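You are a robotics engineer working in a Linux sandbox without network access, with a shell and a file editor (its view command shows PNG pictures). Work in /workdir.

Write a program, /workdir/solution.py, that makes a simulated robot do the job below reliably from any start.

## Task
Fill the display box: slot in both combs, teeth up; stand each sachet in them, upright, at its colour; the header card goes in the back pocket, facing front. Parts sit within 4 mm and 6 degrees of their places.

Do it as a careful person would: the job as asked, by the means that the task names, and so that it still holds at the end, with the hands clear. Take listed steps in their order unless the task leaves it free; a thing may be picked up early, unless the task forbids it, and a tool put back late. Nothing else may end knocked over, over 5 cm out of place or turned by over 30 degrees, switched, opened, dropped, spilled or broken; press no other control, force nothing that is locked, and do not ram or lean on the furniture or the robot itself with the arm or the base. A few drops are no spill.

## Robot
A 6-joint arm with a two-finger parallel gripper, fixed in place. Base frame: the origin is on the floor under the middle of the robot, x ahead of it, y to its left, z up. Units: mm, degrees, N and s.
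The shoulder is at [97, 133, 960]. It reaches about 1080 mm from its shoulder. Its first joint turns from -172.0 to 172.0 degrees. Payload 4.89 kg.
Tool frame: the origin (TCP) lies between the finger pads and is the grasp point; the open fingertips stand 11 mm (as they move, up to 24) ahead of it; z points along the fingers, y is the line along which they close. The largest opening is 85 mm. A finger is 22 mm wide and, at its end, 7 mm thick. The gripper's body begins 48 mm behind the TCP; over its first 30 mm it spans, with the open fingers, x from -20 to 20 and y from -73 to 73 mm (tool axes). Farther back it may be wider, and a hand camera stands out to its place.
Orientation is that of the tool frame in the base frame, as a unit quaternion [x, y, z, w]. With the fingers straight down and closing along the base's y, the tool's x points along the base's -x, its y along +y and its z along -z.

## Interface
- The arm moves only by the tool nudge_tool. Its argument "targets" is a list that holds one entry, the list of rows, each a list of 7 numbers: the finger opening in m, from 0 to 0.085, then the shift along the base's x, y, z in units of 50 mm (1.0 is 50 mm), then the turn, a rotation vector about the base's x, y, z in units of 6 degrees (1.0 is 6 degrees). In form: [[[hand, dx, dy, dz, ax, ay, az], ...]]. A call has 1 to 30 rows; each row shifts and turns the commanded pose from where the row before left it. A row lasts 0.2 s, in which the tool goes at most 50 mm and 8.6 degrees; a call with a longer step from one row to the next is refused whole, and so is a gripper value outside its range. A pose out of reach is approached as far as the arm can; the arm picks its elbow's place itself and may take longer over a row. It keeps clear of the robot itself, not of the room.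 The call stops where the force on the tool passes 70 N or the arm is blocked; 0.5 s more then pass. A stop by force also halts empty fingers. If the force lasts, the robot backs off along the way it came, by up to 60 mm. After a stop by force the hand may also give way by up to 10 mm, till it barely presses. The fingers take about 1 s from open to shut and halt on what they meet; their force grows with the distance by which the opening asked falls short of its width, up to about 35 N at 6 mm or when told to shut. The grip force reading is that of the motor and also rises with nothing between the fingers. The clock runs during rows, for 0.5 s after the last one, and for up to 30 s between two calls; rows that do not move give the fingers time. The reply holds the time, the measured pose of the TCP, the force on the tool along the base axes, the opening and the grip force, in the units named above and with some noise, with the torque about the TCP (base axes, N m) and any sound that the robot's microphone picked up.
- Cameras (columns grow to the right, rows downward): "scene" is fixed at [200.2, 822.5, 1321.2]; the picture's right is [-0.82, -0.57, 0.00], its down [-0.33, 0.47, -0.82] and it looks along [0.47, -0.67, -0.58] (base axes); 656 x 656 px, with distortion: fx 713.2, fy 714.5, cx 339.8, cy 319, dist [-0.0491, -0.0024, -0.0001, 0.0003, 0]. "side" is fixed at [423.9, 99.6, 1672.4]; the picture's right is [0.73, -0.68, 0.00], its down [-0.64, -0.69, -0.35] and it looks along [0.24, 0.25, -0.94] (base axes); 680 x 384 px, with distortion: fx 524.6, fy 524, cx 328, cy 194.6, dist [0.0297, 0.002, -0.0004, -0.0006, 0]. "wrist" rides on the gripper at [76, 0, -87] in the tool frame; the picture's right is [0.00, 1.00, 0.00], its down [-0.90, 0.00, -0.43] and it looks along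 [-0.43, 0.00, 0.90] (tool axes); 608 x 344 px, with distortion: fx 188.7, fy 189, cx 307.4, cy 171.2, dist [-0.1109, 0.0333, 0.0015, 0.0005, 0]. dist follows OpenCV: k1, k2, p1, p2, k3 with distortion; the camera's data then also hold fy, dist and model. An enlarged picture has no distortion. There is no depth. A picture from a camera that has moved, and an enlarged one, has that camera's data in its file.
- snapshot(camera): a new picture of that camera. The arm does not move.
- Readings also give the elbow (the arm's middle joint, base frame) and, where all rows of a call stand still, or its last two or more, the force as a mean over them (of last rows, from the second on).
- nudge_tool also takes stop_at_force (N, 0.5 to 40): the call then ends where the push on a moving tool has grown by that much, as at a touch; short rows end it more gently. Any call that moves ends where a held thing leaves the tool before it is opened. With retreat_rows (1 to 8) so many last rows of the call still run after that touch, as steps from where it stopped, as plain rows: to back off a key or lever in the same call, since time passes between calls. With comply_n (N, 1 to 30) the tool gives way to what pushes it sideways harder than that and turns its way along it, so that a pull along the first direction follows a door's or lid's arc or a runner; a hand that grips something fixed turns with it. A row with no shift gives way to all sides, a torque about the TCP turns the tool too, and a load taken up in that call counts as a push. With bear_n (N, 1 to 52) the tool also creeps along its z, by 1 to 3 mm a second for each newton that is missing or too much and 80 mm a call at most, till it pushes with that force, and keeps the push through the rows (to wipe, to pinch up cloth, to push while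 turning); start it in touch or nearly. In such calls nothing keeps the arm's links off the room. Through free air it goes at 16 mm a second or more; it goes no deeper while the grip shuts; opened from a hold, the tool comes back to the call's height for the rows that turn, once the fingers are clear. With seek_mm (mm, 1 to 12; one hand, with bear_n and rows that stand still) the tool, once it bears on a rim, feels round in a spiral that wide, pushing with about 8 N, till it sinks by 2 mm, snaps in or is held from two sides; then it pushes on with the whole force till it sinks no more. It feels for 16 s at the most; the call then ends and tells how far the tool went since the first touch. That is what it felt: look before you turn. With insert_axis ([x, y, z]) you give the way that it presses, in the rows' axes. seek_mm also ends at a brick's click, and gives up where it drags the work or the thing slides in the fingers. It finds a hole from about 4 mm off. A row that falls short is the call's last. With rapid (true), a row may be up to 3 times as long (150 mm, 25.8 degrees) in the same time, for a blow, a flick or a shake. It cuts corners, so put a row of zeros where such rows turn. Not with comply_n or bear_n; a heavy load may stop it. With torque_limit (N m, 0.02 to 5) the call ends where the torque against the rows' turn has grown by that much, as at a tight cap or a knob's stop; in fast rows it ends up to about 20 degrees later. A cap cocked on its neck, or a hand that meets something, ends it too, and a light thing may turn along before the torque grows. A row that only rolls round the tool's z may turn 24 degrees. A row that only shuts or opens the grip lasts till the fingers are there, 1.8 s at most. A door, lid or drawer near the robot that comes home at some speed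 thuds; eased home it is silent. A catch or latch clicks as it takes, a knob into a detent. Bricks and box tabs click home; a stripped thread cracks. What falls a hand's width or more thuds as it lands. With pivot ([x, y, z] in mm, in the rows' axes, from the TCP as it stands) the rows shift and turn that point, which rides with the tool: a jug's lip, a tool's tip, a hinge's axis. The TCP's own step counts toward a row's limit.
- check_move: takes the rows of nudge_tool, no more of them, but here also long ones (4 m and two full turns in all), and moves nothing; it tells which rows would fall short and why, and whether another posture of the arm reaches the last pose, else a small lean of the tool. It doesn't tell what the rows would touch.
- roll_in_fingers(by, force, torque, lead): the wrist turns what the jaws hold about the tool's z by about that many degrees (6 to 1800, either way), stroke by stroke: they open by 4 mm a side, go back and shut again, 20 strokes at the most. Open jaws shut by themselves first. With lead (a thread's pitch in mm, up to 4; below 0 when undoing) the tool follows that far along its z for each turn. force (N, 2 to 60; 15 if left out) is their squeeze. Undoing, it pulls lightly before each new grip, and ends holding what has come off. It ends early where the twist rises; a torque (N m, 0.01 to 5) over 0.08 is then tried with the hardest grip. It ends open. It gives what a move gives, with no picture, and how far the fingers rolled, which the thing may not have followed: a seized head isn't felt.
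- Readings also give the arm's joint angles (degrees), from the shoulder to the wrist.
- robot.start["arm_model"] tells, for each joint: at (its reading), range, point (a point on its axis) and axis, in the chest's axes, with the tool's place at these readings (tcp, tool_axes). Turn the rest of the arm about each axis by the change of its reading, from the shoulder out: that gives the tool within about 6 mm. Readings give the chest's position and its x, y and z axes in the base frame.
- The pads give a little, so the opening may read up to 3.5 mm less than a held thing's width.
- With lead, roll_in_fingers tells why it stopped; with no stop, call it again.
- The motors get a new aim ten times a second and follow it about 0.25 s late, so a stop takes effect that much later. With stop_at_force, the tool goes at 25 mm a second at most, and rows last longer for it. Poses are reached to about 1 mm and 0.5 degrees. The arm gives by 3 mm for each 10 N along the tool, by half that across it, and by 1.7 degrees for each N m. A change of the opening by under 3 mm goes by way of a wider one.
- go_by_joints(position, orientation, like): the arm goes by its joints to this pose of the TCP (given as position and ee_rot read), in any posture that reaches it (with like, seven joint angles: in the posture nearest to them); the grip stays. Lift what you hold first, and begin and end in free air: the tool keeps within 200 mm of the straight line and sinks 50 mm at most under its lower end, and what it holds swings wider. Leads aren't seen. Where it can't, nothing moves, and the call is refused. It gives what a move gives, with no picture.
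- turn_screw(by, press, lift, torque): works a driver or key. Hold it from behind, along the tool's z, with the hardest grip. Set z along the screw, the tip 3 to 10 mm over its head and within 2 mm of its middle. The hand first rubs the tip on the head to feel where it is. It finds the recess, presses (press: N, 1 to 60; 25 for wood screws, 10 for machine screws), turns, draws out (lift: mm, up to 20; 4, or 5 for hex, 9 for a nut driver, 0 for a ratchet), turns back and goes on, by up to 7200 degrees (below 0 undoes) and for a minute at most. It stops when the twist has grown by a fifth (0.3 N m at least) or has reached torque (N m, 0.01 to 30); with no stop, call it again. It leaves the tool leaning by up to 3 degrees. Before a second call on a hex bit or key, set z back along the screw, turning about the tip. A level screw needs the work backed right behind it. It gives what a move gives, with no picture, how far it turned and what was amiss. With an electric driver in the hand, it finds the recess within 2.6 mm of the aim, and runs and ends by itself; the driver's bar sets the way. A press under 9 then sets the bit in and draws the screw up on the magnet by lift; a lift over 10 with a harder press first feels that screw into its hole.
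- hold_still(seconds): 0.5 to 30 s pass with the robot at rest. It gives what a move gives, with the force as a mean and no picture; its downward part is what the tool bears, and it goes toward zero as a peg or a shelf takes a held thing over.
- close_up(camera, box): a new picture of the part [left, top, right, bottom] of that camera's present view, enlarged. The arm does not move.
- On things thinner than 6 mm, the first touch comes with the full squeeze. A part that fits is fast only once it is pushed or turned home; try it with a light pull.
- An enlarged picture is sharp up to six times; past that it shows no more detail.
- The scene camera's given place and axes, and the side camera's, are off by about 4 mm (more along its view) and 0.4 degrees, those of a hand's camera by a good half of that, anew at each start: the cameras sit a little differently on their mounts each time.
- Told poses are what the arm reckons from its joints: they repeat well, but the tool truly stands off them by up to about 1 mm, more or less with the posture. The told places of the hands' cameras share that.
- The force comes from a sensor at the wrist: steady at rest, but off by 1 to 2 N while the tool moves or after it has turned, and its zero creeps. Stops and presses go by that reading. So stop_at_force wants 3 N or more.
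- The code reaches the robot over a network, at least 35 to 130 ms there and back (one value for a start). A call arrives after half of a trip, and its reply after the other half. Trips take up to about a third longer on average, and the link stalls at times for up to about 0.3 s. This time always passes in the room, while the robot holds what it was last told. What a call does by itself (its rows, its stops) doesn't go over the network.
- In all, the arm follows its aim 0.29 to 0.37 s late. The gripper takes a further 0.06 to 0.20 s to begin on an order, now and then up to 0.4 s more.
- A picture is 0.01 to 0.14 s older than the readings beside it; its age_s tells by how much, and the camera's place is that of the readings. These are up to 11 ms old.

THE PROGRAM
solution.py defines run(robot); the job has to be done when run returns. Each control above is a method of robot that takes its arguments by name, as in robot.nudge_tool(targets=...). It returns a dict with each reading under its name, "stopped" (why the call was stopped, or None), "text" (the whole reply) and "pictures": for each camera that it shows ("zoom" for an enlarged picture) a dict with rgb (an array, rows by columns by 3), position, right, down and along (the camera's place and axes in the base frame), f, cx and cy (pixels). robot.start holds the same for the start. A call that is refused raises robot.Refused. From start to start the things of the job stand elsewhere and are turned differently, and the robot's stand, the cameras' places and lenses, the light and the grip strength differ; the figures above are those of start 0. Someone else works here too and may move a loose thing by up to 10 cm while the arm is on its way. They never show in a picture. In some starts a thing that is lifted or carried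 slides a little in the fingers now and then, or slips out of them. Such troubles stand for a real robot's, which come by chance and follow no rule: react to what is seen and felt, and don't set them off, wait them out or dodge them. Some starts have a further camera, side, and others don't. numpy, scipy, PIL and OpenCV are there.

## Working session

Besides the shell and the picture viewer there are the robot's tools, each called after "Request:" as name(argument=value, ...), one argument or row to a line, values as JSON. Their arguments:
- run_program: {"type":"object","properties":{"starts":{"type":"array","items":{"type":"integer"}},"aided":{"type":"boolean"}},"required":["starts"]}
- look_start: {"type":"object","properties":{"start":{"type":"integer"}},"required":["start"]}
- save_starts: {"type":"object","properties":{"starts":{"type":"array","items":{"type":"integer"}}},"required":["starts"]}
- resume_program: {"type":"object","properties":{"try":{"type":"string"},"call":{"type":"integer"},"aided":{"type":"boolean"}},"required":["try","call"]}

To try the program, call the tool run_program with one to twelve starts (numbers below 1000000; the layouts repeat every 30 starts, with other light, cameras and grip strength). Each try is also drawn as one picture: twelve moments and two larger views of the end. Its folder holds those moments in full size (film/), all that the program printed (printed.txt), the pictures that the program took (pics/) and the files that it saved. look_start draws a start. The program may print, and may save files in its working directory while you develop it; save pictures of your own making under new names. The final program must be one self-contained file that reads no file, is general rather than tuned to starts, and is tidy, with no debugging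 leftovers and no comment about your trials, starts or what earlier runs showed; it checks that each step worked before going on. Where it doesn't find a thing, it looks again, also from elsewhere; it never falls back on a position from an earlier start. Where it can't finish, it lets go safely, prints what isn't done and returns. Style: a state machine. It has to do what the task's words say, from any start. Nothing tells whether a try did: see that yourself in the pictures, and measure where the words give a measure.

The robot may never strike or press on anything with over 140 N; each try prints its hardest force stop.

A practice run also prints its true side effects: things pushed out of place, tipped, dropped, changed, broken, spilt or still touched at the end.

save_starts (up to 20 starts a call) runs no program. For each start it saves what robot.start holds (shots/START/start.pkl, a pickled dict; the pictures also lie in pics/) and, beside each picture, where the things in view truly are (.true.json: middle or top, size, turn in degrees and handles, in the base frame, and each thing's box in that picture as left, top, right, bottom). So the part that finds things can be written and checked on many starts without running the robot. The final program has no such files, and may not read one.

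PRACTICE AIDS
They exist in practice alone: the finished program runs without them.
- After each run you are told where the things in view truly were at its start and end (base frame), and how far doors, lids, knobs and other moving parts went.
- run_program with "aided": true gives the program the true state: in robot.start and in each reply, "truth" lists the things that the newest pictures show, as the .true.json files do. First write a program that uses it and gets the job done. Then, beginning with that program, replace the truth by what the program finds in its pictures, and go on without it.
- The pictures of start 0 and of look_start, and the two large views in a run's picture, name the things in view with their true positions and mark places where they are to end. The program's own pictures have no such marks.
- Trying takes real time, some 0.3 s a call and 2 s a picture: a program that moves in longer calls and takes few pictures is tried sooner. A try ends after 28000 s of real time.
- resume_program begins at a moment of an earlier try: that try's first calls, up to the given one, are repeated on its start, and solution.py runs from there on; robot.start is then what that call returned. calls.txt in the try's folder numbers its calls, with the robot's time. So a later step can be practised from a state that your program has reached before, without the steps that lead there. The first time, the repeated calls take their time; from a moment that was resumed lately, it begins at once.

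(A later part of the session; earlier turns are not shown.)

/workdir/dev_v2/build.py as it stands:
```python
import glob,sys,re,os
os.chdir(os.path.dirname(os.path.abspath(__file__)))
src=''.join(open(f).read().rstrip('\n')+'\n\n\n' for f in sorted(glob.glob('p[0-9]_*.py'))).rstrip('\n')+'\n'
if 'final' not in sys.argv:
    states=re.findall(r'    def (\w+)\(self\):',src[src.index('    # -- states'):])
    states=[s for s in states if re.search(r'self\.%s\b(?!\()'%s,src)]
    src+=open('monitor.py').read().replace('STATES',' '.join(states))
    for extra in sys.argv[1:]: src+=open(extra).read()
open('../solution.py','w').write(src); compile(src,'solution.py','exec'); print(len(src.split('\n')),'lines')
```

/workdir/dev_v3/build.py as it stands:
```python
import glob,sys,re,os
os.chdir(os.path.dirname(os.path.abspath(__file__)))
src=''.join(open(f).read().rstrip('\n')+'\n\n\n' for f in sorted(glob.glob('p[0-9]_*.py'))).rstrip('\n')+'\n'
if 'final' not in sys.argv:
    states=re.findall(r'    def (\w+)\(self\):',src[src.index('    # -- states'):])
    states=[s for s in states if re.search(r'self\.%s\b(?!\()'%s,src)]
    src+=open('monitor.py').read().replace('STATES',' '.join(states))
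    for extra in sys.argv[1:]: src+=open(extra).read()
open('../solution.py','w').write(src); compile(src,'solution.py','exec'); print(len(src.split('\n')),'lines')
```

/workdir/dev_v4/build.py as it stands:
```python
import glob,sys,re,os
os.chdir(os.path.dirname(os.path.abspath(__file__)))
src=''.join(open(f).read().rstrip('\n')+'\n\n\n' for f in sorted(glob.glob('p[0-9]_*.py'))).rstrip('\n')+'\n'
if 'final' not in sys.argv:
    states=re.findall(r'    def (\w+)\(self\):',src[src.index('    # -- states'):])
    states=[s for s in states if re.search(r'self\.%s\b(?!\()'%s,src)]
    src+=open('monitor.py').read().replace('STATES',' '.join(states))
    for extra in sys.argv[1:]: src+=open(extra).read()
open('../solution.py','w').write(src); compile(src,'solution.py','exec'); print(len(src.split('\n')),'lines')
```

Request:
run_program(
  starts=[100,101,102,103,104,105,106,107,108,109],
)

```text
start 100: the program ran to its end; ended at 446 s after 268 calls; force stops 0; side effects: none; picture: runs/019_start100/film.png
truly, at the start (base frame, mm): display box middle [694.0, 459.0, 748.0], turned -46.0 degrees; card comb middle [588.0, 328.0, 745.0], turned -42.0 degrees; card comb middle [612.0, 355.0, 745.0], turned -42.0 degrees; mint sachet middle [719.0, 257.0, 764.0], turned 61.0 degrees; mint sachet middle [416.0, 524.0, 764.0], turned 64.0 degrees; mint sachet middle [801.0, 212.0, 764.0], turned 61.0 degrees; chamomile sachet middle [471.0, 497.0, 764.0], turned 64.0 degrees; chamomile sachet middle [773.0, 227.0, 764.0], turned 61.0 degrees; chamomile sachet middle [388.0, 538.0, 764.0], turned 64.0 degrees; hibiscus sachet middle [746.0, 242.0, 764.0], turned 61.0 degrees; hibiscus sachet middle [443.0, 511.0, 764.0], turned 64.0 degrees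; hibiscus sachet middle [499.0, 484.0, 764.0], turned 64.0 degrees; header card middle [559.0, 633.0, 791.0], turned -34.0 degrees; sachet rack middle [760.0, 235.0, 734.0], turned -29.0 degrees; comb rack middle [600.0, 342.0, 728.0], turned 48.0 degrees
truly, at the end (base frame, mm): display box middle [690.0, 463.0, 748.0], turned -45.0 degrees; card comb middle [709.0, 482.0, 745.0], turned -45.0 degrees; card comb middle [666.0, 439.0, 745.0], turned -45.0 degrees; mint sachet middle [626.0, 522.0, 776.0], turned 45.0 degrees; mint sachet middle [641.0, 507.0, 776.0], turned 45.0 degrees; mint sachet middle [657.0, 491.0, 776.0], turned 45.0 degrees; chamomile sachet middle [702.0, 446.0, 776.0], turned 45.0 degrees; chamomile sachet middle [671.0, 476.0, 776.0], turned 45.0 degrees; chamomile sachet middle [687.0, 461.0, 776.0], turned 45.0 degrees; hibiscus sachet middle [748.0, 400.0, 776.0], turned 45.0 degrees; hibiscus sachet middle [732.0, 415.0, 776.0], turned 45.0 degrees; hibiscus sachet middle [717.0, 430.0, 776.0], turned 45.0 degrees; header card middle [734.0, 508.0, 791.0], turned -45.0 degrees; comb rack middle [600.0, 342.0, 728.0], turned 48.0 degrees; sachet rack middle [760.0, 234.0, 734.0], turned -29.0 degrees; crimping iron plug middle [993.0, 421.0, 764.0], turned -135.0 degrees
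The display box is filled.

start 101: the program ran to its end; ended at 764 s after 450 calls; force stops 0; side effects: none; picture: runs/019_start101/film.png
truly, at the start (base frame, mm): display box middle [789.0, 505.0, 748.0], turned -43.0 degrees; card comb middle [684.0, 357.0, 745.0], turned -39.0 degrees; card comb middle [707.0, 386.0, 745.0], turned -39.0 degrees; mint sachet middle [820.0, 284.0, 764.0], turned 35.0 degrees; mint sachet middle [540.0, 610.0, 764.0], turned 42.0 degrees; mint sachet middle [874.0, 208.0, 764.0], turned 35.0 degrees; chamomile sachet middle [582.0, 564.0, 764.0], turned 42.0 degrees; chamomile sachet middle [856.0, 234.0, 764.0], turned 35.0 degrees; chamomile sachet middle [519.0, 633.0, 764.0], turned 42.0 degrees; hibiscus sachet middle [838.0, 259.0, 764.0], turned 35.0 degrees; hibiscus sachet middle [561.0, 587.0, 764.0], turned 42.0 degrees; hibiscus sachet middle [602.0, 541.0, 764.0], turned 42.0 degrees; header card middle [649.0, 693.0, 791.0], turned -39.0 degrees; comb rack middle [696.0, 372.0, 728.0], turned 51.0 degrees; sachet rack middle [561.0, 587.0, 734.0], turned -48.0 degrees
truly, at the end (base frame, mm): display box middle [784.0, 510.0, 748.0], turned -43.0 degrees; card comb middle [802.0, 529.0, 745.0], turned -43.0 degrees; card comb middle [761.0, 485.0, 745.0], turned -43.0 degrees; mint sachet middle [748.0, 537.0, 776.0], turned 47.0 degrees; mint sachet middle [732.0, 551.0, 776.0], turned 47.0 degrees; mint sachet middle [716.0, 566.0, 776.0], turned 47.0 degrees; chamomile sachet middle [582.0, 564.0, 764.0], turned 42.0 degrees; chamomile sachet middle [766.0, 521.0, 776.0], turned 47.0 degrees; chamomile sachet middle [780.0, 508.0, 776.0], turned 47.0 degrees; hibiscus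 sachet middle [828.0, 464.0, 776.0], turned 47.0 degrees; hibiscus sachet middle [844.0, 449.0, 776.0], turned 47.0 degrees; hibiscus sachet middle [813.0, 479.0, 776.0], turned 47.0 degrees; header card middle [647.0, 690.0, 791.0], turned -40.0 degrees; comb rack middle [696.0, 372.0, 728.0], turned 51.0 degrees; sachet rack middle [847.0, 246.0, 734.0], turned -55.0 degrees; crimping iron cord middle [879.0, 681.0, 729.0]
truly, parts that move: crimping iron jaw turns from 16 (shut) to 0 (open) degrees: 16 at the start, 16 to 16 on the way, 16 at the end
approach: the yellow sachet is not where it was
approach: the yellow sachet is not where it was
approach: the yellow sachet is not where it was
approach: the yellow sachet is not where it was
approach: the yellow sachet is not where it was
approach: the yellow sachet is not where it was
the header card caught on the way in
the header card caught on the way in
the header card caught on the way in
the header card caught on the way in
insert: the header card met something over the box
insert: the header card met something over the box
insert: the header card met something over the box
insert: the header card met something over the box
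the header card caught on the way in
the header card caught on the way in
put_back: the arm fell short of its aim
recover: the arm fell short of its aim
put_back: the arm fell short of its aim
recover: the arm fell short of its aim
put_back: the arm fell short of its aim
recover: the arm fell short of its aim
put_back: the arm fell short of its aim
recover: the arm fell short of its aim
Not done: yellow sachet in slot 6, header card

start 102: the program ran to its end; ended at 451 s after 270 calls; force stops 0; side effects: none; picture: runs/019_start102/film.png
truly, at the start (base frame, mm): display box middle [810.0, 339.0, 748.0], turned -48.0 degrees; card comb middle [694.0, 248.0, 745.0], turned -53.0 degrees; card comb middle [722.0, 270.0, 745.0], turned -53.0 degrees; mint sachet middle [862.0, 186.0, 764.0], turned 38.0 degrees; mint sachet middle [574.0, 483.0, 764.0], turned 9.0 degrees; mint sachet middle [919.0, 112.0, 764.0], turned 38.0 degrees; chamomile sachet middle [584.0, 421.0, 764.0], turned 9.0 degrees; chamomile sachet middle [900.0, 137.0, 764.0], turned 38.0 degrees; chamomile sachet middle [569.0, 513.0, 764.0], turned 9.0 degrees; hibiscus sachet middle [881.0, 161.0, 764.0], turned 38.0 degrees; hibiscus sachet middle [579.0, 452.0, 764.0], turned 9.0 degrees; hibiscus sachet middle [589.0, 391.0, 764.0], turned 9.0 degrees; header card middle [648.0, 565.0, 791.0], turned -53.0 degrees; sachet rack middle [579.0, 452.0, 734.0], turned -81.0 degrees
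truly, at the end (base frame, mm): display box middle [806.0, 344.0, 748.0], turned -47.0 degrees; card comb middle [825.0, 362.0, 745.0], turned -47.0 degrees; card comb middle [780.0, 321.0, 745.0], turned -47.0 degrees; mint sachet middle [773.0, 374.0, 776.0], turned 43.0 degrees; mint sachet middle [759.0, 390.0, 776.0], turned 43.0 degrees; mint sachet middle [745.0, 406.0, 776.0], turned 43.0 degrees; chamomile sachet middle [817.0, 327.0, 776.0], turned 43.0 degrees; chamomile sachet middle [787.0, 357.0, 776.0], turned 43.0 degrees; chamomile sachet middle [803.0, 343.0, 776.0], turned 43.0 degrees; hibiscus sachet middle [861.0, 279.0, 776.0], turned 43.0 degrees; hibiscus sachet middle [846.0, 295.0, 776.0], turned 43.0 degrees; hibiscus sachet middle [832.0, 311.0, 776.0], turned 43.0 degrees; header card middle [851.0, 386.0, 791.0], turned -48.0 degrees; sachet rack middle [890.0, 149.0, 734.0], turned -52.0 degrees; comb rack middle [708.0, 259.0, 728.0], turned 37.0 degrees; crimping iron plug middle [1100.0, 315.0, 764.0], turned -135.0 degrees
The display box is filled.

start 103: the program ran to its end; ended at 485 s after 276 calls; force stops 0; side effects: none; picture: runs/019_start103/film.png
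truly, at the start (base frame, mm): display box middle [919.0, 387.0, 748.0], turned -38.0 degrees; card comb middle [723.0, 321.0, 745.0], turned -58.0 degrees; card comb middle [754.0, 340.0, 745.0], turned -58.0 degrees; mint sachet middle [871.0, 198.0, 764.0], turned 50.0 degrees; mint sachet middle [616.0, 547.0, 764.0], turned 58.0 degrees; mint sachet middle [942.0, 138.0, 764.0], turned 50.0 degrees; chamomile sachet middle [669.0, 514.0, 764.0], turned 58.0 degrees; chamomile sachet middle [918.0, 158.0, 764.0], turned 50.0 degrees; chamomile sachet middle [590.0, 563.0, 764.0], turned 58.0 degrees; hibiscus sachet middle [894.0, 178.0, 764.0], turned 50.0 degrees; hibiscus sachet middle [643.0, 530.0, 764.0], turned 58.0 degrees; hibiscus sachet middle [695.0, 497.0, 764.0], turned 58.0 degrees; header card middle [722.0, 619.0, 791.0], turned -43.0 degrees; comb rack middle [739.0, 331.0, 728.0], turned 32.0 degrees; sachet rack middle [643.0, 530.0, 734.0], turned -32.0 degrees
truly, at the end (base frame, mm): display box middle [916.0, 390.0, 748.0], turned -38.0 degrees; card comb middle [895.0, 363.0, 745.0], turned -38.0 degrees; card comb middle [932.0, 411.0, 745.0], turned -38.0 degrees; mint sachet middle [862.0, 426.0, 776.0], turned 52.0 degrees; mint sachet middle [845.0, 440.0, 776.0], turned 52.0 degrees; mint sachet middle [879.0, 413.0, 776.0], turned 52.0 degrees; chamomile sachet middle [913.0, 387.0, 776.0], turned 52.0 degrees; chamomile sachet middle [930.0, 373.0, 776.0], turned 52.0 degrees; chamomile sachet middle [896.0, 400.0, 776.0], turned 52.0 degrees; hibiscus sachet middle [981.0, 334.0, 776.0], turned 52.0 degrees; hibiscus sachet middle [964.0, 347.0, 776.0], turned 52.0 degrees; hibiscus sachet middle [948.0, 361.0, 776.0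], turned 52.0 degrees; header card middle [952.0, 438.0, 791.0], turned -38.0 degrees; comb rack middle [739.0, 331.0, 728.0], turned 32.0 degrees; sachet rack middle [907.0, 167.0, 734.0], turned -40.0 degrees; crimping iron cord middle [949.0, 610.0, 729.0]
truly, parts that move: crimping iron jaw turns from 16 (shut) to 0 (open) degrees: 16 at the start, 16 to 16 on the way, 16 at the end
The display box is filled.

start 104: the program ran to its end; ended at 753 s after 433 calls; force stops 0; side effects: none; picture: runs/019_start104/film.png
truly, at the start (base frame, mm): display box middle [729.0, 407.0, 748.0], turned -43.0 degrees; card comb middle [605.0, 300.0, 745.0], turned -52.0 degrees; card comb middle [633.0, 322.0, 745.0], turned -52.0 degrees; mint sachet middle [761.0, 222.0, 764.0], turned 31.0 degrees; mint sachet middle [468.0, 489.0, 764.0], turned 59.0 degrees; mint sachet middle [808.0, 142.0, 764.0], turned 31.0 degrees; chamomile sachet middle [521.0, 457.0, 764.0], turned 59.0 degrees; chamomile sachet middle [792.0, 168.0, 764.0], turned 31.0 degrees; chamomile sachet middle [441.0, 505.0, 764.0], turned 59.0 degrees; hibiscus sachet middle [776.0, 195.0, 764.0], turned 31.0 degrees; hibiscus sachet middle [494.0, 473.0, 764.0], turned 59.0 degrees; hibiscus sachet middle [547.0, 441.0, 764.0], turned 59.0 degrees; header card middle [547.0, 611.0, 791.0], turned -12.0 degrees; comb rack middle [619.0, 311.0, 728.0], turned 38.0 degrees; sachet rack middle [784.0, 182.0, 734.0], turned -59.0 degrees
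truly, at the end (base frame, mm): display box middle [726.0, 410.0, 748.0], turned -43.0 degrees; card comb middle [702.0, 385.0, 745.0], turned -43.0 degrees; card comb middle [744.0, 430.0, 745.0], turned -43.0 degrees; mint sachet middle [676.0, 453.0, 776.0], turned 47.0 degrees; mint sachet middle [660.0, 467.0, 776.0], turned 47.0 degrees; mint sachet middle [692.0, 438.0, 776.0], turned 47.0 degrees; chamomile sachet middle [739.0, 393.0, 776.0], turned 47.0 degrees; chamomile sachet middle [723.0, 409.0, 776.0], turned 47.0 degrees; chamomile sachet middle [707.0, 422.0, 776.0], turned 47.0 degrees; hibiscus sachet middle [770.0, 364.0, 776.0], turned 47.0 degrees; hibiscus sachet middle [755.0, 380.0, 776.0], turned 47.0 degrees; hibiscus sachet middle [786.0, 350.0, 776.0], turned 47.0 degrees; header card middle [767.0, 456.0, 791.0], turned -43.0 degrees; comb rack middle [619.0, 311.0, 728.0], turned 37.0 degrees; sachet rack middle [784.0, 182.0, 734.0], turned -59.0 degrees; crimping iron plug middle [1029.0, 386.0, 764.0], turned -135.0 degrees
truly, parts that move: crimping iron jaw turns from 16 (shut) to 0 (open) degrees: 16 at the start, 16 to 16 on the way, 16 at the end
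lift: the green sachet is not between the fingers
lift: the green sachet is not between the fingers
Not done: back comb

start 105: the program ran to its end; ended at 466 s after 268 calls; force stops 0; side effects: none; picture: runs/019_start105/film.png
truly, at the start (base frame, mm): display box middle [835.0, 384.0, 748.0], turned -38.0 degrees; card comb middle [727.0, 245.0, 745.0], turned -39.0 degrees; card comb middle [750.0, 273.0, 745.0], turned -39.0 degrees; mint sachet middle [861.0, 171.0, 764.0], turned 48.0 degrees; mint sachet middle [592.0, 491.0, 764.0], turned 75.0 degrees; mint sachet middle [930.0, 109.0, 764.0], turned 48.0 degrees; chamomile sachet middle [652.0, 475.0, 764.0], turned 75.0 degrees; chamomile sachet middle [907.0, 130.0, 764.0], turned 48.0 degrees; chamomile sachet middle [562.0, 499.0, 764.0], turned 75.0 degrees; hibiscus sachet middle [884.0, 150.0, 764.0], turned 48.0 degrees; hibiscus sachet middle [622.0, 483.0, 764.0], turned 75.0 degrees; hibiscus sachet middle [682.0, 467.0, 764.0], turned 75.0 degrees; header card middle [706.0, 582.0, 791.0], turned -53.0 degrees; sachet rack middle [622.0, 483.0, 734.0], turned -15.0 degrees
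truly, at the end (base frame, mm): display box middle [830.0, 387.0, 748.0], turned -37.0 degrees; card comb middle [809.0, 360.0, 745.0], turned -37.0 degrees; card comb middle [846.0, 408.0, 745.0], turned -37.0 degrees; mint sachet middle [777.0, 424.0, 776.0], turned 53.0 degrees; mint sachet middle [793.0, 411.0, 776.0], turned 52.0 degrees; mint sachet middle [760.0, 437.0, 776.0], turned 52.0 degrees; chamomile sachet middle [845.0, 372.0, 776.0], turned 52.0 degrees; chamomile sachet middle [810.0, 398.0, 776.0], turned 52.0 degrees; chamomile sachet middle [828.0, 384.0, 776.0], turned 52.0 degrees; hibiscus sachet middle [897.0, 331.0, 776.0], turned 52.0 degrees; hibiscus sachet middle [879.0, 346.0, 776.0], turned 52.0 degrees; hibiscus sachet middle [862.0, 359.0, 776.0], turned 52.0 degrees; header card middle [867.0, 436.0, 791.0], turned -38.0 degrees; comb rack middle [738.0, 259.0, 728.0], turned 51.0 degrees; sachet rack middle [896.0, 140.0, 734.0], turned -42.0 degrees; crimping iron plug middle [1135.0, 350.0, 764.0], turned -135.0 degrees
The display box is filled.

start 106: the program ran to its end; ended at 458 s after 278 calls; force stops 0; side effects: none; picture: runs/019_start106/film.png
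truly, at the start (base frame, mm): display box middle [781.0, 460.0, 748.0], turned 148.0 degrees; card comb middle [670.0, 349.0, 745.0], turned -42.0 degrees; card comb middle [694.0, 376.0, 745.0], turned -42.0 degrees; mint sachet middle [857.0, 314.0, 764.0], turned 35.0 degrees; mint sachet middle [493.0, 595.0, 764.0], turned 48.0 degrees; mint sachet middle [910.0, 238.0, 764.0], turned 35.0 degrees; chamomile sachet middle [539.0, 553.0, 764.0], turned 48.0 degrees; chamomile sachet middle [892.0, 264.0, 764.0], turned 35.0 degrees; chamomile sachet middle [470.0, 616.0, 764.0], turned 48.0 degrees; hibiscus sachet middle [874.0, 289.0, 764.0], turned 35.0 degrees; hibiscus sachet middle [516.0, 574.0, 764.0], turned 48.0 degrees; hibiscus sachet middle [562.0, 533.0, 764.0], turned 48.0 degrees; header card middle [627.0, 606.0, 791.0], turned -40.0 degrees; comb rack middle [682.0, 362.0, 728.0], turned 48.0 degrees; sachet rack middle [883.0, 276.0, 734.0], turned -55.0 degrees
truly, at the end (base frame, mm): display box middle [776.0, 465.0, 748.0], turned 147.0 degrees; card comb middle [762.0, 443.0, 745.0], turned -33.0 degrees; card comb middle [795.0, 494.0, 745.0], turned -33.0 degrees; mint sachet middle [834.0, 434.0, 776.0], turned 57.0 degrees; mint sachet middle [852.0, 422.0, 776.0], turned 57.0 degrees; mint sachet middle [815.0, 445.0, 776.0], turned 57.0 degrees; chamomile sachet middle [779.0, 468.0, 776.0], turned 57.0 degrees; chamomile sachet middle [761.0, 480.0, 776.0], turned 57.0 degrees; chamomile sachet middle [797.0, 457.0, 776.0], turned 57.0 degrees; hibiscus sachet middle [705.0, 516.0, 776.0], turned 57.0 degrees; hibiscus sachet middle [724.0, 502.0, 776.0], turned 57.0 degrees; hibiscus sachet middle [743.0, 491.0, 776.0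], turned 57.0 degrees; header card middle [742.0, 412.0, 791.0], turned 148.0 degrees; sachet rack middle [883.0, 276.0, 734.0], turned -55.0 degrees; comb rack middle [682.0, 362.0, 728.0], turned 48.0 degrees; crimping iron plug middle [1064.0, 421.0, 764.0], turned -135.0 degrees
truly, parts that move: crimping iron jaw turns from 16 (shut) to 0 (open) degrees: 16 at the start, 16 to 16 on the way, 16 at the end
The display box is filled.

start 107: the program ran to its end; ended at 465 s after 272 calls; force stops 0; side effects: none; picture: runs/019_start107/film.png
truly, at the start (base frame, mm): display box middle [693.0, 382.0, 748.0], turned -45.0 degrees; card comb middle [581.0, 284.0, 745.0], turned -54.0 degrees; card comb middle [610.0, 305.0, 745.0], turned -54.0 degrees; mint sachet middle [770.0, 235.0, 764.0], turned 61.0 degrees; mint sachet middle [468.0, 497.0, 764.0], turned 65.0 degrees; mint sachet middle [852.0, 190.0, 764.0], turned 61.0 degrees; chamomile sachet middle [524.0, 471.0, 764.0], turned 65.0 degrees; chamomile sachet middle [825.0, 205.0, 764.0], turned 61.0 degrees; chamomile sachet middle [440.0, 511.0, 764.0], turned 65.0 degrees; hibiscus sachet middle [798.0, 220.0, 764.0], turned 61.0 degrees; hibiscus sachet middle [496.0, 484.0, 764.0], turned 65.0 degrees; hibiscus sachet middle [552.0, 457.0, 764.0], turned 65.0 degrees; header card middle [557.0, 594.0, 791.0], turned -51.0 degrees
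truly, at the end (base frame, mm): display box middle [689.0, 387.0, 748.0], turned -45.0 degrees; card comb middle [708.0, 405.0, 745.0], turned -45.0 degrees; card comb middle [665.0, 363.0, 745.0], turned -45.0 degrees; mint sachet middle [625.0, 445.0, 776.0], turned 45.0 degrees; mint sachet middle [655.0, 414.0, 776.0], turned 45.0 degrees; mint sachet middle [640.0, 430.0, 776.0], turned 45.0 degrees; chamomile sachet middle [701.0, 369.0, 776.0], turned 45.0 degrees; chamomile sachet middle [671.0, 400.0, 776.0], turned 45.0 degrees; chamomile sachet middle [687.0, 385.0, 776.0], turned 45.0 degrees; hibiscus sachet middle [749.0, 322.0, 776.0], turned 45.0 degrees; hibiscus sachet middle [733.0, 339.0, 776.0], turned 45.0 degrees; hibiscus sachet middle [717.0, 354.0, 776.0], turned 45.0 degrees; header card middle [733.0, 432.0, 791.0], turned -45.0 degrees; sachet rack middle [811.0, 212.0, 734.0], turned -29.0 degrees; comb rack middle [596.0, 295.0, 728.0], turned 36.0 degrees; crimping iron plug middle [993.0, 350.0, 764.0], turned -135.0 degrees
The display box is filled.

start 108: the program ran to its end; ended at 451 s after 280 calls; force stops 0; side effects: none; picture: runs/019_start108/film.png
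truly, at the start (base frame, mm): display box middle [799.0, 488.0, 748.0], turned -45.0 degrees; card comb middle [697.0, 371.0, 745.0], turned -34.0 degrees; card comb middle [718.0, 401.0, 745.0], turned -34.0 degrees; mint sachet middle [851.0, 299.0, 764.0], turned 52.0 degrees; mint sachet middle [541.0, 646.0, 764.0], turned 36.0 degrees; mint sachet middle [925.0, 242.0, 764.0], turned 52.0 degrees; chamomile sachet middle [578.0, 596.0, 764.0], turned 36.0 degrees; chamomile sachet middle [900.0, 261.0, 764.0], turned 52.0 degrees; chamomile sachet middle [523.0, 672.0, 764.0], turned 36.0 degrees; hibiscus sachet middle [876.0, 280.0, 764.0], turned 52.0 degrees; hibiscus sachet middle [560.0, 621.0, 764.0], turned 36.0 degrees; hibiscus sachet middle [596.0, 571.0, 764.0], turned 36.0 degrees; header card middle [687.0, 681.0, 791.0], turned -50.0 degrees; comb rack middle [707.0, 386.0, 728.0], turned 56.0 degrees
truly, at the end (base frame, mm): display box middle [793.0, 492.0, 748.0], turned -46.0 degrees; card comb middle [812.0, 510.0, 745.0], turned -46.0 degrees; card comb middle [769.0, 467.0, 745.0], turned -45.0 degrees; mint sachet middle [730.0, 551.0, 776.0], turned 44.0 degrees; mint sachet middle [761.0, 520.0, 776.0], turned 44.0 degrees; mint sachet middle [746.0, 536.0, 776.0], turned 44.0 degrees; chamomile sachet middle [789.0, 487.0, 776.0], turned 44.0 degrees; chamomile sachet middle [804.0, 473.0, 776.0], turned 44.0 degrees; chamomile sachet middle [775.0, 505.0, 776.0], turned 44.0 degrees; hibiscus sachet middle [852.0, 426.0, 776.0], turned 44.0 degrees; hibiscus sachet middle [835.0, 442.0, 776.0], turned 44.0 degrees; hibiscus sachet middle [820.0, 458.0, 776.0], turned 44.0 degrees; header card middle [838.0, 536.0, 791.0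], turned -46.0 degrees; comb rack middle [707.0, 386.0, 728.0], turned 55.0 degrees; sachet rack middle [888.0, 271.0, 734.0], turned -38.0 degrees; crimping iron plug middle [1100.0, 456.0, 764.0], turned -135.0 degrees
truly, parts that move: crimping iron jaw turns from 16 (shut) to 0 (open) degrees: 16 at the start, 16 to 16 on the way, 16 at the end
the yellow sachet caught on the way in
the yellow sachet caught on the way in
The display box is filled.

start 109: the program ran to its end; ended at 465 s after 268 calls; force stops 0; side effects: none; picture: runs/019_start109/film.png
truly, at the start (base frame, mm): display box middle [748.0, 440.0, 748.0], turned -40.0 degrees; card comb middle [584.0, 370.0, 745.0], turned -44.0 degrees; card comb middle [609.0, 396.0, 745.0], turned -44.0 degrees; mint sachet middle [874.0, 341.0, 764.0], turned 19.0 degrees; mint sachet middle [530.0, 620.0, 764.0], turned 28.0 degrees; mint sachet middle [904.0, 253.0, 764.0], turned 19.0 degrees; chamomile sachet middle [560.0, 565.0, 764.0], turned 28.0 degrees; chamomile sachet middle [894.0, 282.0, 764.0], turned 19.0 degrees; chamomile sachet middle [516.0, 647.0, 764.0], turned 28.0 degrees; hibiscus sachet middle [884.0, 311.0, 764.0], turned 19.0 degrees; hibiscus sachet middle [545.0, 593.0, 764.0], turned 28.0 degrees; hibiscus sachet middle [574.0, 538.0, 764.0], turned 28.0 degrees; header card middle [651.0, 648.0, 791.0], turned -40.0 degrees; comb rack middle [597.0, 383.0, 728.0], turned 46.0 degrees
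truly, at the end (base frame, mm): display box middle [745.0, 445.0, 748.0], turned -40.0 degrees; card comb middle [723.0, 419.0, 745.0], turned -39.0 degrees; card comb middle [762.0, 465.0, 745.0], turned -40.0 degrees; mint sachet middle [709.0, 470.0, 776.0], turned 50.0 degrees; mint sachet middle [692.0, 484.0, 776.0], turned 50.0 degrees; mint sachet middle [676.0, 497.0, 776.0], turned 50.0 degrees; chamomile sachet middle [759.0, 429.0, 776.0], turned 51.0 degrees; chamomile sachet middle [742.0, 442.0, 776.0], turned 50.0 degrees; chamomile sachet middle [726.0, 457.0, 776.0], turned 51.0 degrees; hibiscus sachet middle [792.0, 401.0, 776.0], turned 50.0 degrees; hibiscus sachet middle [809.0, 386.0, 776.0], turned 50.0 degrees; hibiscus sachet middle [775.0, 415.0, 776.0], turned 51.0 degrees; header card middle [783.0, 492.0, 791.0], turned -40.0 degrees; sachet rack middle [889.0, 296.0, 734.0], turned -71.0 degrees; comb rack middle [597.0, 383.0, 728.0], turned 46.0 degrees; crimping iron plug middle [1064.0, 421.0, 764.0], turned -135.0 degrees
truly, parts that move: crimping iron jaw turns from 16 (shut) to 0 (open) degrees: 16 at the start, 16 to 16 on the way, 16 at the end
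The display box is filled.
```

View /workdir/runs/019_start101/film.png

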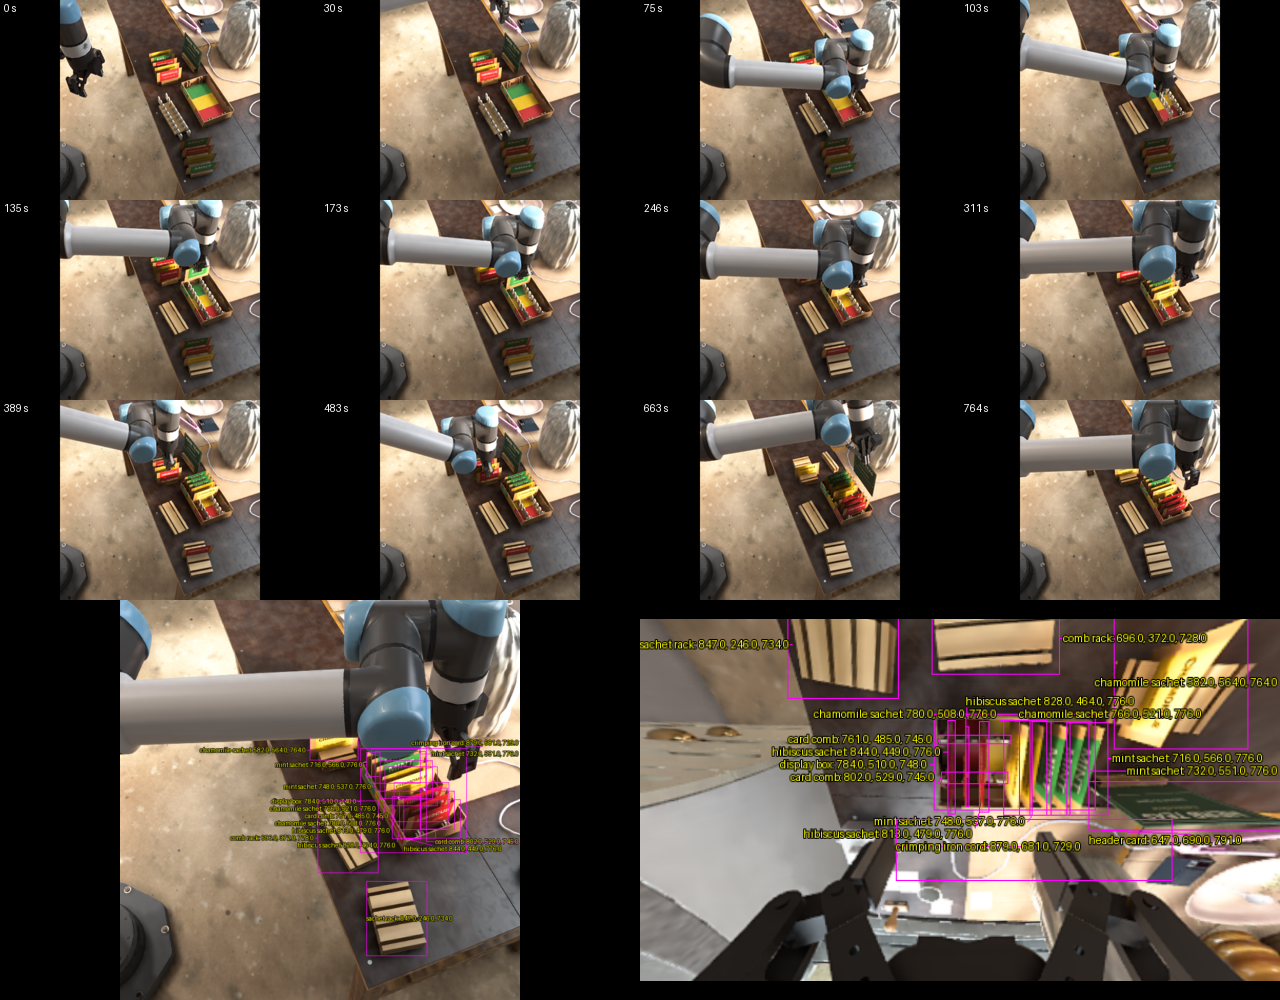

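```bash
cd /workdir/runs/019_start101; ls; ls pics | wc -l; ls pics | head -8; head -30 calls.txt | cut -c1-200; cat pics/$(ls pics | grep json | sed -n 5p)
```

```text
calls.txt
film
film.png
pics
printed.txt
solution.py
276
000_scene.json
000_scene.png
000_side.json
000_side.png
000_wrist.json
000_wrist.png
002_zoom.json
002_zoom.png
1 3.9 s nudge_tool
2 4.0 s close_up
3 10.7 s nudge_tool
4 10.7 s close_up
5 14.0 s nudge_tool
6 14.1 s close_up
7 17.3 s nudge_tool
8 17.3 s close_up
9 20.5 s nudge_tool
10 20.6 s close_up
11 24.5 s nudge_tool
12 24.5 s close_up
13 29.6 s nudge_tool
14 29.7 s close_up
15 31.7 s nudge_tool
16 31.8 s close_up
17 34.4 s nudge_tool
18 34.6 s close_up
19 36.6 s nudge_tool
20 36.7 s close_up
21 49.5 s nudge_tool
22 49.6 s close_up
23 51.0 s nudge_tool
24 53.3 s nudge_tool
25 55.3 s nudge_tool
26 56.8 s nudge_tool
27 56.9 s close_up
28 58.2 s nudge_tool
29 58.2 s close_up
30 60.7 s nudge_tool
{"position": [818.9, 473.3, 1011.1], "right": [-0.6862, -0.7274, 0.0001], "down": [-0.6575, 0.6204, 0.4276], "along": [-0.3111, 0.2934, -0.9039], "f": 286.8, "cx": 305.2, "cy": 275.9, "age_s": 0.093}
```

```bash
cd /workdir/dev; python3 build.py; cat rep.py
```

```text
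1530 lines
import sys,re,glob
for run in sorted(glob.glob('/workdir/runs/%s_start*'%sys.argv[1]),key=lambda r:int(r.split('start')[1])):
    L=open(run+'/log.txt').read().split('\n')
    t=[l for l in L if l.startswith('    #') and ' t' in l[:14]][-1].split()[1]
    print(run[14:],t,[l for l in L if l.startswith('STATE')][-1].split('cpu')[1],[l.strip() for l in L if 'mount' in l][:1])
    st=''
    for i,l in enumerate(L):
        if l.startswith('STATE'): st=l[6:].split('cpu')[0]
        if l.startswith(('PRINT','Traceback','TRUE')) and 'is filled' not in l: print('   ',i+1,st,'::',l[:170])
```

Request:
run_program(
  starts=[101,104],
  aided=true,
)

```text
start 101: the program ran to its end; ended at 708 s after 409 calls; force stops 0; side effects: none; picture: runs/020_start101/film.png
truly, at the start (base frame, mm): display box middle [789.0, 505.0, 748.0], turned -43.0 degrees; card comb middle [684.0, 357.0, 745.0], turned -39.0 degrees; card comb middle [707.0, 386.0, 745.0], turned -39.0 degrees; mint sachet middle [820.0, 284.0, 764.0], turned 35.0 degrees; mint sachet middle [540.0, 610.0, 764.0], turned 42.0 degrees; mint sachet middle [874.0, 208.0, 764.0], turned 35.0 degrees; chamomile sachet middle [582.0, 564.0, 764.0], turned 42.0 degrees; chamomile sachet middle [856.0, 234.0, 764.0], turned 35.0 degrees; chamomile sachet middle [519.0, 633.0, 764.0], turned 42.0 degrees; hibiscus sachet middle [838.0, 259.0, 764.0], turned 35.0 degrees; hibiscus sachet middle [561.0, 587.0, 764.0], turned 42.0 degrees; hibiscus sachet middle [602.0, 541.0, 764.0], turned 42.0 degrees; header card middle [649.0, 693.0, 791.0], turned -39.0 degrees; comb rack middle [696.0, 372.0, 728.0], turned 51.0 degrees; sachet rack middle [561.0, 587.0, 734.0], turned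 -48.0 degrees
truly, at the end (base frame, mm): display box middle [785.0, 507.0, 748.0], turned -43.0 degrees; card comb middle [802.0, 527.0, 745.0], turned -43.0 degrees; card comb middle [760.0, 482.0, 745.0], turned -43.0 degrees; mint sachet middle [735.0, 549.0, 776.0], turned 46.0 degrees; mint sachet middle [719.0, 564.0, 776.0], turned 46.0 degrees; mint sachet middle [750.0, 535.0, 776.0], turned 47.0 degrees; chamomile sachet middle [579.0, 567.0, 764.0], turned 43.0 degrees; chamomile sachet middle [766.0, 520.0, 776.0], turned 47.0 degrees; chamomile sachet middle [781.0, 505.0, 776.0], turned 47.0 degrees; hibiscus sachet middle [813.0, 475.0, 776.0], turned 46.0 degrees; hibiscus sachet middle [828.0, 461.0, 776.0], turned 46.0 degrees; hibiscus sachet middle [844.0, 446.0, 776.0], turned 47.0 degrees; header card middle [825.0, 551.0, 791.0], turned -43.0 degrees; comb rack middle [695.0, 371.0, 728.0], turned 51.0 degrees; sachet rack middle [847.0, 246.0, 734.0], turned -55.0 degrees; crimping iron cord middle [879.0, 681.0, 729.0]
truly, parts that move: crimping iron jaw turns from 16 (shut) to 0 (open) degrees: 16 at the start, 16 to 16 on the way, 16 at the end

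start 104: the program ran to its end; ended at 485 s after 278 calls; force stops 0; side effects: none; picture: runs/020_start104/film.png
truly, at the start (base frame, mm): display box middle [729.0, 407.0, 748.0], turned -43.0 degrees; card comb middle [605.0, 300.0, 745.0], turned -52.0 degrees; card comb middle [633.0, 322.0, 745.0], turned -52.0 degrees; mint sachet middle [761.0, 222.0, 764.0], turned 31.0 degrees; mint sachet middle [468.0, 489.0, 764.0], turned 59.0 degrees; mint sachet middle [808.0, 142.0, 764.0], turned 31.0 degrees; chamomile sachet middle [521.0, 457.0, 764.0], turned 59.0 degrees; chamomile sachet middle [792.0, 168.0, 764.0], turned 31.0 degrees; chamomile sachet middle [441.0, 505.0, 764.0], turned 59.0 degrees; hibiscus sachet middle [776.0, 195.0, 764.0], turned 31.0 degrees; hibiscus sachet middle [494.0, 473.0, 764.0], turned 59.0 degrees; hibiscus sachet middle [547.0, 441.0, 764.0], turned 59.0 degrees; header card middle [547.0, 611.0, 791.0], turned -12.0 degrees; comb rack middle [619.0, 311.0, 728.0], turned 38.0 degrees; sachet rack middle [784.0, 182.0, 734.0], turned -59.0 degrees
truly, at the end (base frame, mm): display box middle [725.0, 411.0, 748.0], turned -43.0 degrees; card comb middle [742.0, 431.0, 745.0], turned -43.0 degrees; card comb middle [701.0, 387.0, 745.0], turned -43.0 degrees; mint sachet middle [691.0, 439.0, 776.0], turned 47.0 degrees; mint sachet middle [674.0, 453.0, 776.0], turned 47.0 degrees; mint sachet middle [659.0, 468.0, 776.0], turned 47.0 degrees; chamomile sachet middle [737.0, 395.0, 776.0], turned 47.0 degrees; chamomile sachet middle [706.0, 424.0, 776.0], turned 47.0 degrees; chamomile sachet middle [722.0, 409.0, 776.0], turned 47.0 degrees; hibiscus sachet middle [786.0, 349.0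, 776.0], turned 47.0 degrees; hibiscus sachet middle [769.0, 364.0, 776.0], turned 47.0 degrees; hibiscus sachet middle [753.0, 380.0, 776.0], turned 47.0 degrees; header card middle [766.0, 456.0, 791.0], turned -44.0 degrees; comb rack middle [619.0, 311.0, 728.0], turned 38.0 degrees; sachet rack middle [784.0, 182.0, 734.0], turned -60.0 degrees; crimping iron plug middle [1029.0, 386.0, 764.0], turned -135.0 degrees
```

```bash
cd /workdir/dev; python3 rep.py 020 | cut -c1-170; grep -n -E "STATE|fit|shot" ../runs/020_start101/log.txt | awk -F: '$1>700 && $1<1000' | cut -c1-200 | head -90
```

```text
020_start101 t706  77 ['mount [-0.62, -0.31, 2.54, -0.01, -0.06, 0.06]']
    222 lift green sachet | green sachet in slot 1  :: PRINT the green sachet slid in the fingers
    502 approach yellow sachet | yellow sachet in slot 6  :: PRINT approach: the yellow sachet is not where it was
    561 approach yellow sachet | yellow sachet in slot 6  :: PRINT approach: the yellow sachet is not where it was
    620 approach yellow sachet | yellow sachet in slot 6  :: PRINT approach: the yellow sachet is not where it was
    681 approach yellow sachet | yellow sachet in slot 6  :: PRINT approach: the yellow sachet is not where it was
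    740 approach yellow sachet | yellow sachet in slot 6  :: PRINT approach: the yellow sachet is not where it was
    823 insert yellow sachet | yellow sachet in slot 6  :: PRINT the yellow sachet caught on the way in
    834 insert yellow sachet | yellow sachet in slot 6  :: PRINT the yellow sachet caught on the way in
    845 insert yellow sachet | yellow sachet in slot 6  :: PRINT the yellow sachet caught on the way in
    856 insert yellow sachet | yellow sachet in slot 6  :: PRINT the yellow sachet caught on the way in
    867 insert yellow sachet | yellow sachet in slot 6  :: PRINT the yellow sachet caught on the way in
    878 insert yellow sachet | yellow sachet in slot 6  :: PRINT the yellow sachet caught on the way in
    1101 report header card | header card  :: PRINT Not done: yellow sachet in slot 6
    1116 report header card | header card  :: TRUE BAD [23.  2.] ['yellow sachet in slot 6 [-0.2 23.   0. ] 0/0']
020_start104 t482  39 ['mount [-0.86, -0.57, -1.93, 0.21, 0.12, 0.12]']
    750 report header card | header card  :: TRUE ok [1.8 3. ] []
701:    #252 shot 84 f 175
704:    #254 shot 85 f 175
707:    #256 shot 86 f 175
708:  fit header card v4 agree 0.71 colour 0.61 moved [  2.9 -23.3  -1.3  -2.7  -0.1  -0. ] err [-0.7  1.7 -0.1] yaw 180.0 tilt 2/2.7
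709:  fit header card v4 agree 0.72 colour 0.00 moved [-17.1 -24.1  -1.3  -2.7  -0.1  -0. ] err [-0.7  1.7 -0.1] yaw 180.0 tilt 2/2.7
710:  fit header card v4 agree 0.28 colour 0.36 moved [-13.1   0.    1.1   1.4   0.   -0.5] err [21.6 20.6  2.3] yaw 179.5 tilt 2/1.4
711:  fit header card v4 agree 0.42 colour 0.36 moved [  3.3 -14.2   0.    0.   -0.  -11.1] err [-14.6  24.    1.3] yaw 129.9 tilt 2/0.0
712:  fit header card v4 agree 0.38 colour 0.39 moved [ -1.3 -12.3   0.3   1.6   0.1  -8.7] err [13.1 32.2  1.5] yaw 123.3 tilt 2/1.6
713:  fit red sachet v4 agree 0.79 colour 0.96 moved [-0.9 -1.9 -1.  -1.2 -0.  -0.3] err [-0.4 -0.3 -0.2] yaw 0.7 tilt 0/1.2
714:  fit red sachet v4 agree 0.81 colour 0.79 moved [ 1.2  2.5  0.6  1.2 -0.1  2.4] err [0.5 0.8 1.3] yaw -0.6 tilt 0/1.2
715:  fit red sachet v4 agree 0.82 colour 0.73 moved [ 1.2  1.7  0.4  0.9 -0.   0. ] err [-0.3  1.   1.2] yaw 0.0 tilt 0/0.9
716:  fit yellow sachet v4 agree 0.88 colour 0.50 moved [-1.3  1.1  0.6  1.3 -0.1 -3.3] err [-0.2  1.5  1.4] yaw -0.3 tilt 0/1.3
717:STATE choose yellow sachet | yellow sachet in slot 6 cpu 59
718:STATE approach yellow sachet | yellow sachet in slot 6 cpu 59
722:    #258 shot 87 f 382
723:  fit yellow sachet v1 agree 0.62 colour 0.20 moved [-0.3 -1.8  0.1 -1.1 -0.   0.8] err [-0.5  0.6  1.4] yaw 0.5 tilt 0/0.2
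724:  fit yellow sachet v1 agree 0.26 colour 0.00 moved [-6.4 -8.  -0.  -0.5 -0.   0.2] err [-12.6 -14.    1. ] yaw -0.1 tilt 0/0.8
725:  fit yellow sachet v1 agree 0.62 colour 0.20 moved [ 5.6 -1.8  0.1 -1.1  0.   0.8] err [-0.6  0.5  1.5] yaw 0.5 tilt 0/0.1
726:  fit yellow sachet v1 agree 0.45 colour 0.18 moved [-3.8 -2.5  0.  -1.2 -0.   0.7] err [-10.    8.    1.5] yaw 0.4 tilt 0/0.1
727:  fit yellow sachet v1 agree 0.62 colour 0.20 moved [-6.3  6.3  0.  -1.  -0.   0.8] err [-0.5  0.6  1.4] yaw 0.5 tilt 0/0.2
728:  fit yellow sachet v1 agree 0.62 colour 0.20 moved [-6.3 -1.7  0.  -1.  -0.   0.8] err [-0.5  0.6  1.4] yaw 0.5 tilt 0/0.2
729:  fit yellow sachet v1 agree 0.62 colour 0.20 moved [-6.3 -9.7 -0.  -1.  -0.   0.8] err [-0.5  0.6  1.3] yaw 0.5 tilt 0/0.2
732:    #260 shot 88 f 384
733:  fit yellow sachet v2 agree 0.78 colour 0.09 moved [ 0.2 -1.6 -1.7 -1.2 -0.   0.4] err [ 0.   0.8 -0.3] yaw 0.1 tilt 0/0.1
734:  fit yellow sachet v2 agree 0.39 colour 0.04 moved [-1.9 -4.9  0.1 -0.5 -0.  -1. ] err [ -7.9 -11.2   1.1] yaw -1.3 tilt 0/0.8
735:  fit yellow sachet v2 agree 0.38 colour 0.11 moved [ 1.7  5.1  0.3 -1.6 -0.   1. ] err [-4.4  7.8  1.7] yaw 0.7 tilt 0/0.3
736:  fit yellow sachet v2 agree 0.38 colour 0.11 moved [ 1.7 -2.9  0.2 -1.6 -0.   1. ] err [-4.4  7.8  1.7] yaw 0.7 tilt 0/0.3
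737:  fit yellow sachet v2 agree 0.78 colour 0.09 moved [-5.8  6.4 -1.7 -1.2 -0.   0.4] err [ 0.   0.8 -0.3] yaw 0.1 tilt 0/0.1
738:  fit yellow sachet v2 agree 0.30 colour 0.12 moved [-0.2  6.6  0.2 -0.5  0.   0.7] err [5.7 8.4 1.7] yaw 0.4 tilt 0/0.8
739:  fit yellow sachet v2 agree 0.78 colour 0.09 moved [-5.8 -9.6 -1.7 -1.2 -0.   0.4] err [ 0.   0.9 -0.3] yaw 0.2 tilt 0/0.1
741:STATE recover yellow sachet | yellow sachet in slot 6 cpu 61
746:    #263 shot 89 f 215
747:  fit display box v1 agree 0.89 colour 0.80 moved [-0.2  0.4  0.  -0.   0.  -0.1] err [-0.7 -0.6  1.3] yaw -0.3 tilt 0/0.0
750:    #265 shot 90 f 451
753:    #267 shot 91 f 452
754:STATE survey yellow sachet | yellow sachet in slot 6 cpu 62
757:    #269 shot 92 f 175
760:    #271 shot 93 f 175
763:    #273 shot 94 f 175
766:    #275 shot 95 f 175
767:  fit header card v4 agree 0.82 colour 0.53 moved [  7.1 -16.6  -0.6   1.7   0.    2.6] err [-0.1 -0.1  0.6] yaw 179.6 tilt 2/1.7
768:  fit header card v4 agree 0.83 colour 0.00 moved [ 0.8 -0.8 -0.6  1.7  0.  -0.5] err [-0.1 -0.1  0.6] yaw 179.5 tilt 2/1.7
769:  fit header card v4 agree 0.67 colour 0.49 moved [-1.6 -5.  -0.6  1.1 -0.1 -1.4] err [-22.2  29.    0.7] yaw -178.4 tilt 2/1.1
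770:  fit header card v4 agree 0.40 colour 0.28 moved [ 8.6 -8.9 -0.1 -0.4 -0.1 -7.8] err [13.  28.   1.2] yaw 142.2 tilt 2/0.4
771:  fit header card v4 agree 0.38 colour 0.30 moved [-14.7   7.5   1.1   5.2  -0.    6.3] err [19.4 35.   2.1] yaw 153.3 tilt 2/5.2
772:  fit red sachet v4 agree 0.91 colour 0.83 moved [-0.5  0.9 -0.4 -0.   0.  -0.4] err [ 0.7 -0.7  0.4] yaw 0.6 tilt 0/0.0
773:  fit red sachet v4 agree 0.88 colour 0.71 moved [-0.4  2.   0.4  0.5 -0.  -0.6] err [ 0.6 -0.1  1.2] yaw -0.6 tilt 0/0.5
774:  fit red sachet v4 agree 0.75 colour 0.89 moved [-1.9  1.   0.2  0.7 -0.   3.3] err [-0.2  0.9  1. ] yaw 0.3 tilt 0/0.7
775:  fit yellow sachet v4 agree 0.69 colour 0.48 moved [-1.6  0.2  0.3  0.9 -0.  -3.4] err [-0.   1.2  1.1] yaw -0.4 tilt 0/0.9
776:STATE choose yellow sachet | yellow sachet in slot 6 cpu 65
777:STATE approach yellow sachet | yellow sachet in slot 6 cpu 65
781:    #277 shot 96 f 385
782:  fit yellow sachet v1 agree 0.62 colour 0.17 moved [-0.3 -1.2  0.1 -0.7 -0.   1. ] err [-0.4  0.5  1.1] yaw 0.5 tilt 0/0.2
783:  fit yellow sachet v1 agree 0.17 colour 0.00 moved [-6.4 -8.  -0.2 -0.4 -0.   0.2] err [-12.4 -14.5   0.7] yaw -0.3 tilt 0/0.5
784:  fit yellow sachet v1 agree 0.62 colour 0.17 moved [ 5.6 -1.3  0.1 -0.7  0.   1. ] err [-0.4  0.5  1.2] yaw 0.5 tilt 0/0.2
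785:  fit yellow sachet v1 agree 0.30 colour 0.20 moved [-4.6 -9.1 -0.1 -0.5 -0.   1. ] err [-10.6   0.7   0.9] yaw 0.5 tilt 0/0.3
786:  fit yellow sachet v1 agree 0.62 colour 0.17 moved [-6.3  6.9  0.  -0.6 -0.   0.9] err [-0.3  0.6  1.1] yaw 0.5 tilt 0/0.3
787:  fit yellow sachet v1 agree 0.44 colour 0.22 moved [-0.2  6.9  0.1 -0.2 -0.   0.7] err [5.9 8.2 1.2] yaw 0.3 tilt 0/0.7
788:  fit yellow sachet v1 agree 0.62 colour 0.17 moved [-6.3 -9.1 -0.  -0.6 -0.   0.9] err [-0.3  0.6  1. ] yaw 0.5 tilt 0/0.3
791:    #279 shot 97 f 387
792:  fit yellow sachet v2 agree 0.77 colour 0.08 moved [-6.1 -8.4 -0.8 -0.9  0.   0. ] err [-0.2  0.4  0.3] yaw 0.3 tilt 0/0.2
793:  fit yellow sachet v2 agree 0.77 colour 0.08 moved [-0.1 -0.4 -0.8 -0.9  0.   0. ] err [-0.2  0.4  0.3] yaw 0.3 tilt 0/0.2
794:  fit yellow sachet v2 agree 0.77 colour 0.08 moved [-0.1 -8.4 -0.8 -0.9  0.   0. ] err [-0.2  0.4  0.3] yaw 0.3 tilt 0/0.2
795:  fit yellow sachet v2 agree 0.31 colour 0.17 moved [  4.7 -10.3   0.9  -1.6   0.    0.4] err [4.6 6.9 2.1] yaw 0.7 tilt 0/0.9
796:  fit yellow sachet v2 agree 0.39 colour 0.12 moved [ 3.2  0.1 -0.7 -0.5 -0.   0. ] err [15.1  0.6  0.4] yaw 0.3 tilt 0/0.2
797:  fit yellow sachet v2 agree 0.43 colour 0.37 moved [ 1.8 -2.2 -0.6  3.6 -0.  -0.1] err [13.6  3.5  0.5] yaw 0.2 tilt 0/4.3
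798:  fit yellow sachet v2 agree 0.34 colour 0.13 moved [-5.  -5.   0.6  2.1  0.   0.3] err [7.  9.6 1.9] yaw 0.5 tilt 0/2.8
799:STATE grasp yellow sachet | yellow sachet in slot 6 cpu 67
805:STATE lift yellow sachet | yellow sachet in slot 6 cpu 67
810:STATE carry yellow sachet | yellow sachet in slot 6 cpu 67
813:    #286 shot 98 f 469
814:  fit display box v1 agree 0.93 colour 0.86 moved [-0.   0.6 -0.   0.   0.  -0. ] err [-0.7  0.1  1.3] yaw -0.3 tilt 0/0.0
815:STATE insert yellow sachet | yellow sachet in slot 6 cpu 67
818:    #288 shot 99 f 400
819:  fit display box v1 agree 0.95 colour 0.91 moved [ 0.   0.4 -0.  -0.   0.  -0. ] err [-0.6  0.5  1.2] yaw -0.3 tilt 0/0.0
826:STATE insert yellow sachet | yellow sachet in slot 6 cpu 68
829:    #293 shot 100 f 397
830:  fit display box v1 agree 0.95 colour 0.93 moved [-0.2 -0.3 -0.1 -0.   0.  -0. ] err [-0.8  0.2  1.2] yaw -0.3 tilt 0/0.0
837:STATE insert yellow sachet | yellow sachet in slot 6 cpu 68
840:    #298 shot 101 f 400
841:  fit display box v1 agree 0.92 colour 0.92 moved [ 0.1 -0.  -0.   0.   0.   0. ] err [-0.7  0.2  1.1] yaw -0.3 tilt 0/0.0
848:STATE insert yellow sachet | yellow sachet in slot 6 cpu 68
851:    #303 shot 102 f 397
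852:  fit display box v1 agree 0.95 colour 0.93 moved [ 0.1  0.1 -0.  -0.   0.  -0.1] err [-0.7  0.3  1.1] yaw -0.4 tilt 0/0.0
859:STATE insert yellow sachet | yellow sachet in slot 6 cpu 68
862:    #308 shot 103 f 399
863:  fit display box v1 agree 0.89 colour 0.93 moved [-0.2 -0.4 -0.  -0.   0.   0. ] err [-0.8 -0.1  1. ] yaw -0.3 tilt 0/0.0
870:STATE insert yellow sachet | yellow sachet in slot 6 cpu 68
873:    #313 shot 104 f 399
874:  fit display box v1 agree 0.88 colour 0.92 moved [ 0.3  0.2 -0.  -0.   0.  -0. ] err [-0.5  0.1  1. ] yaw -0.3 tilt 0/0.0
```

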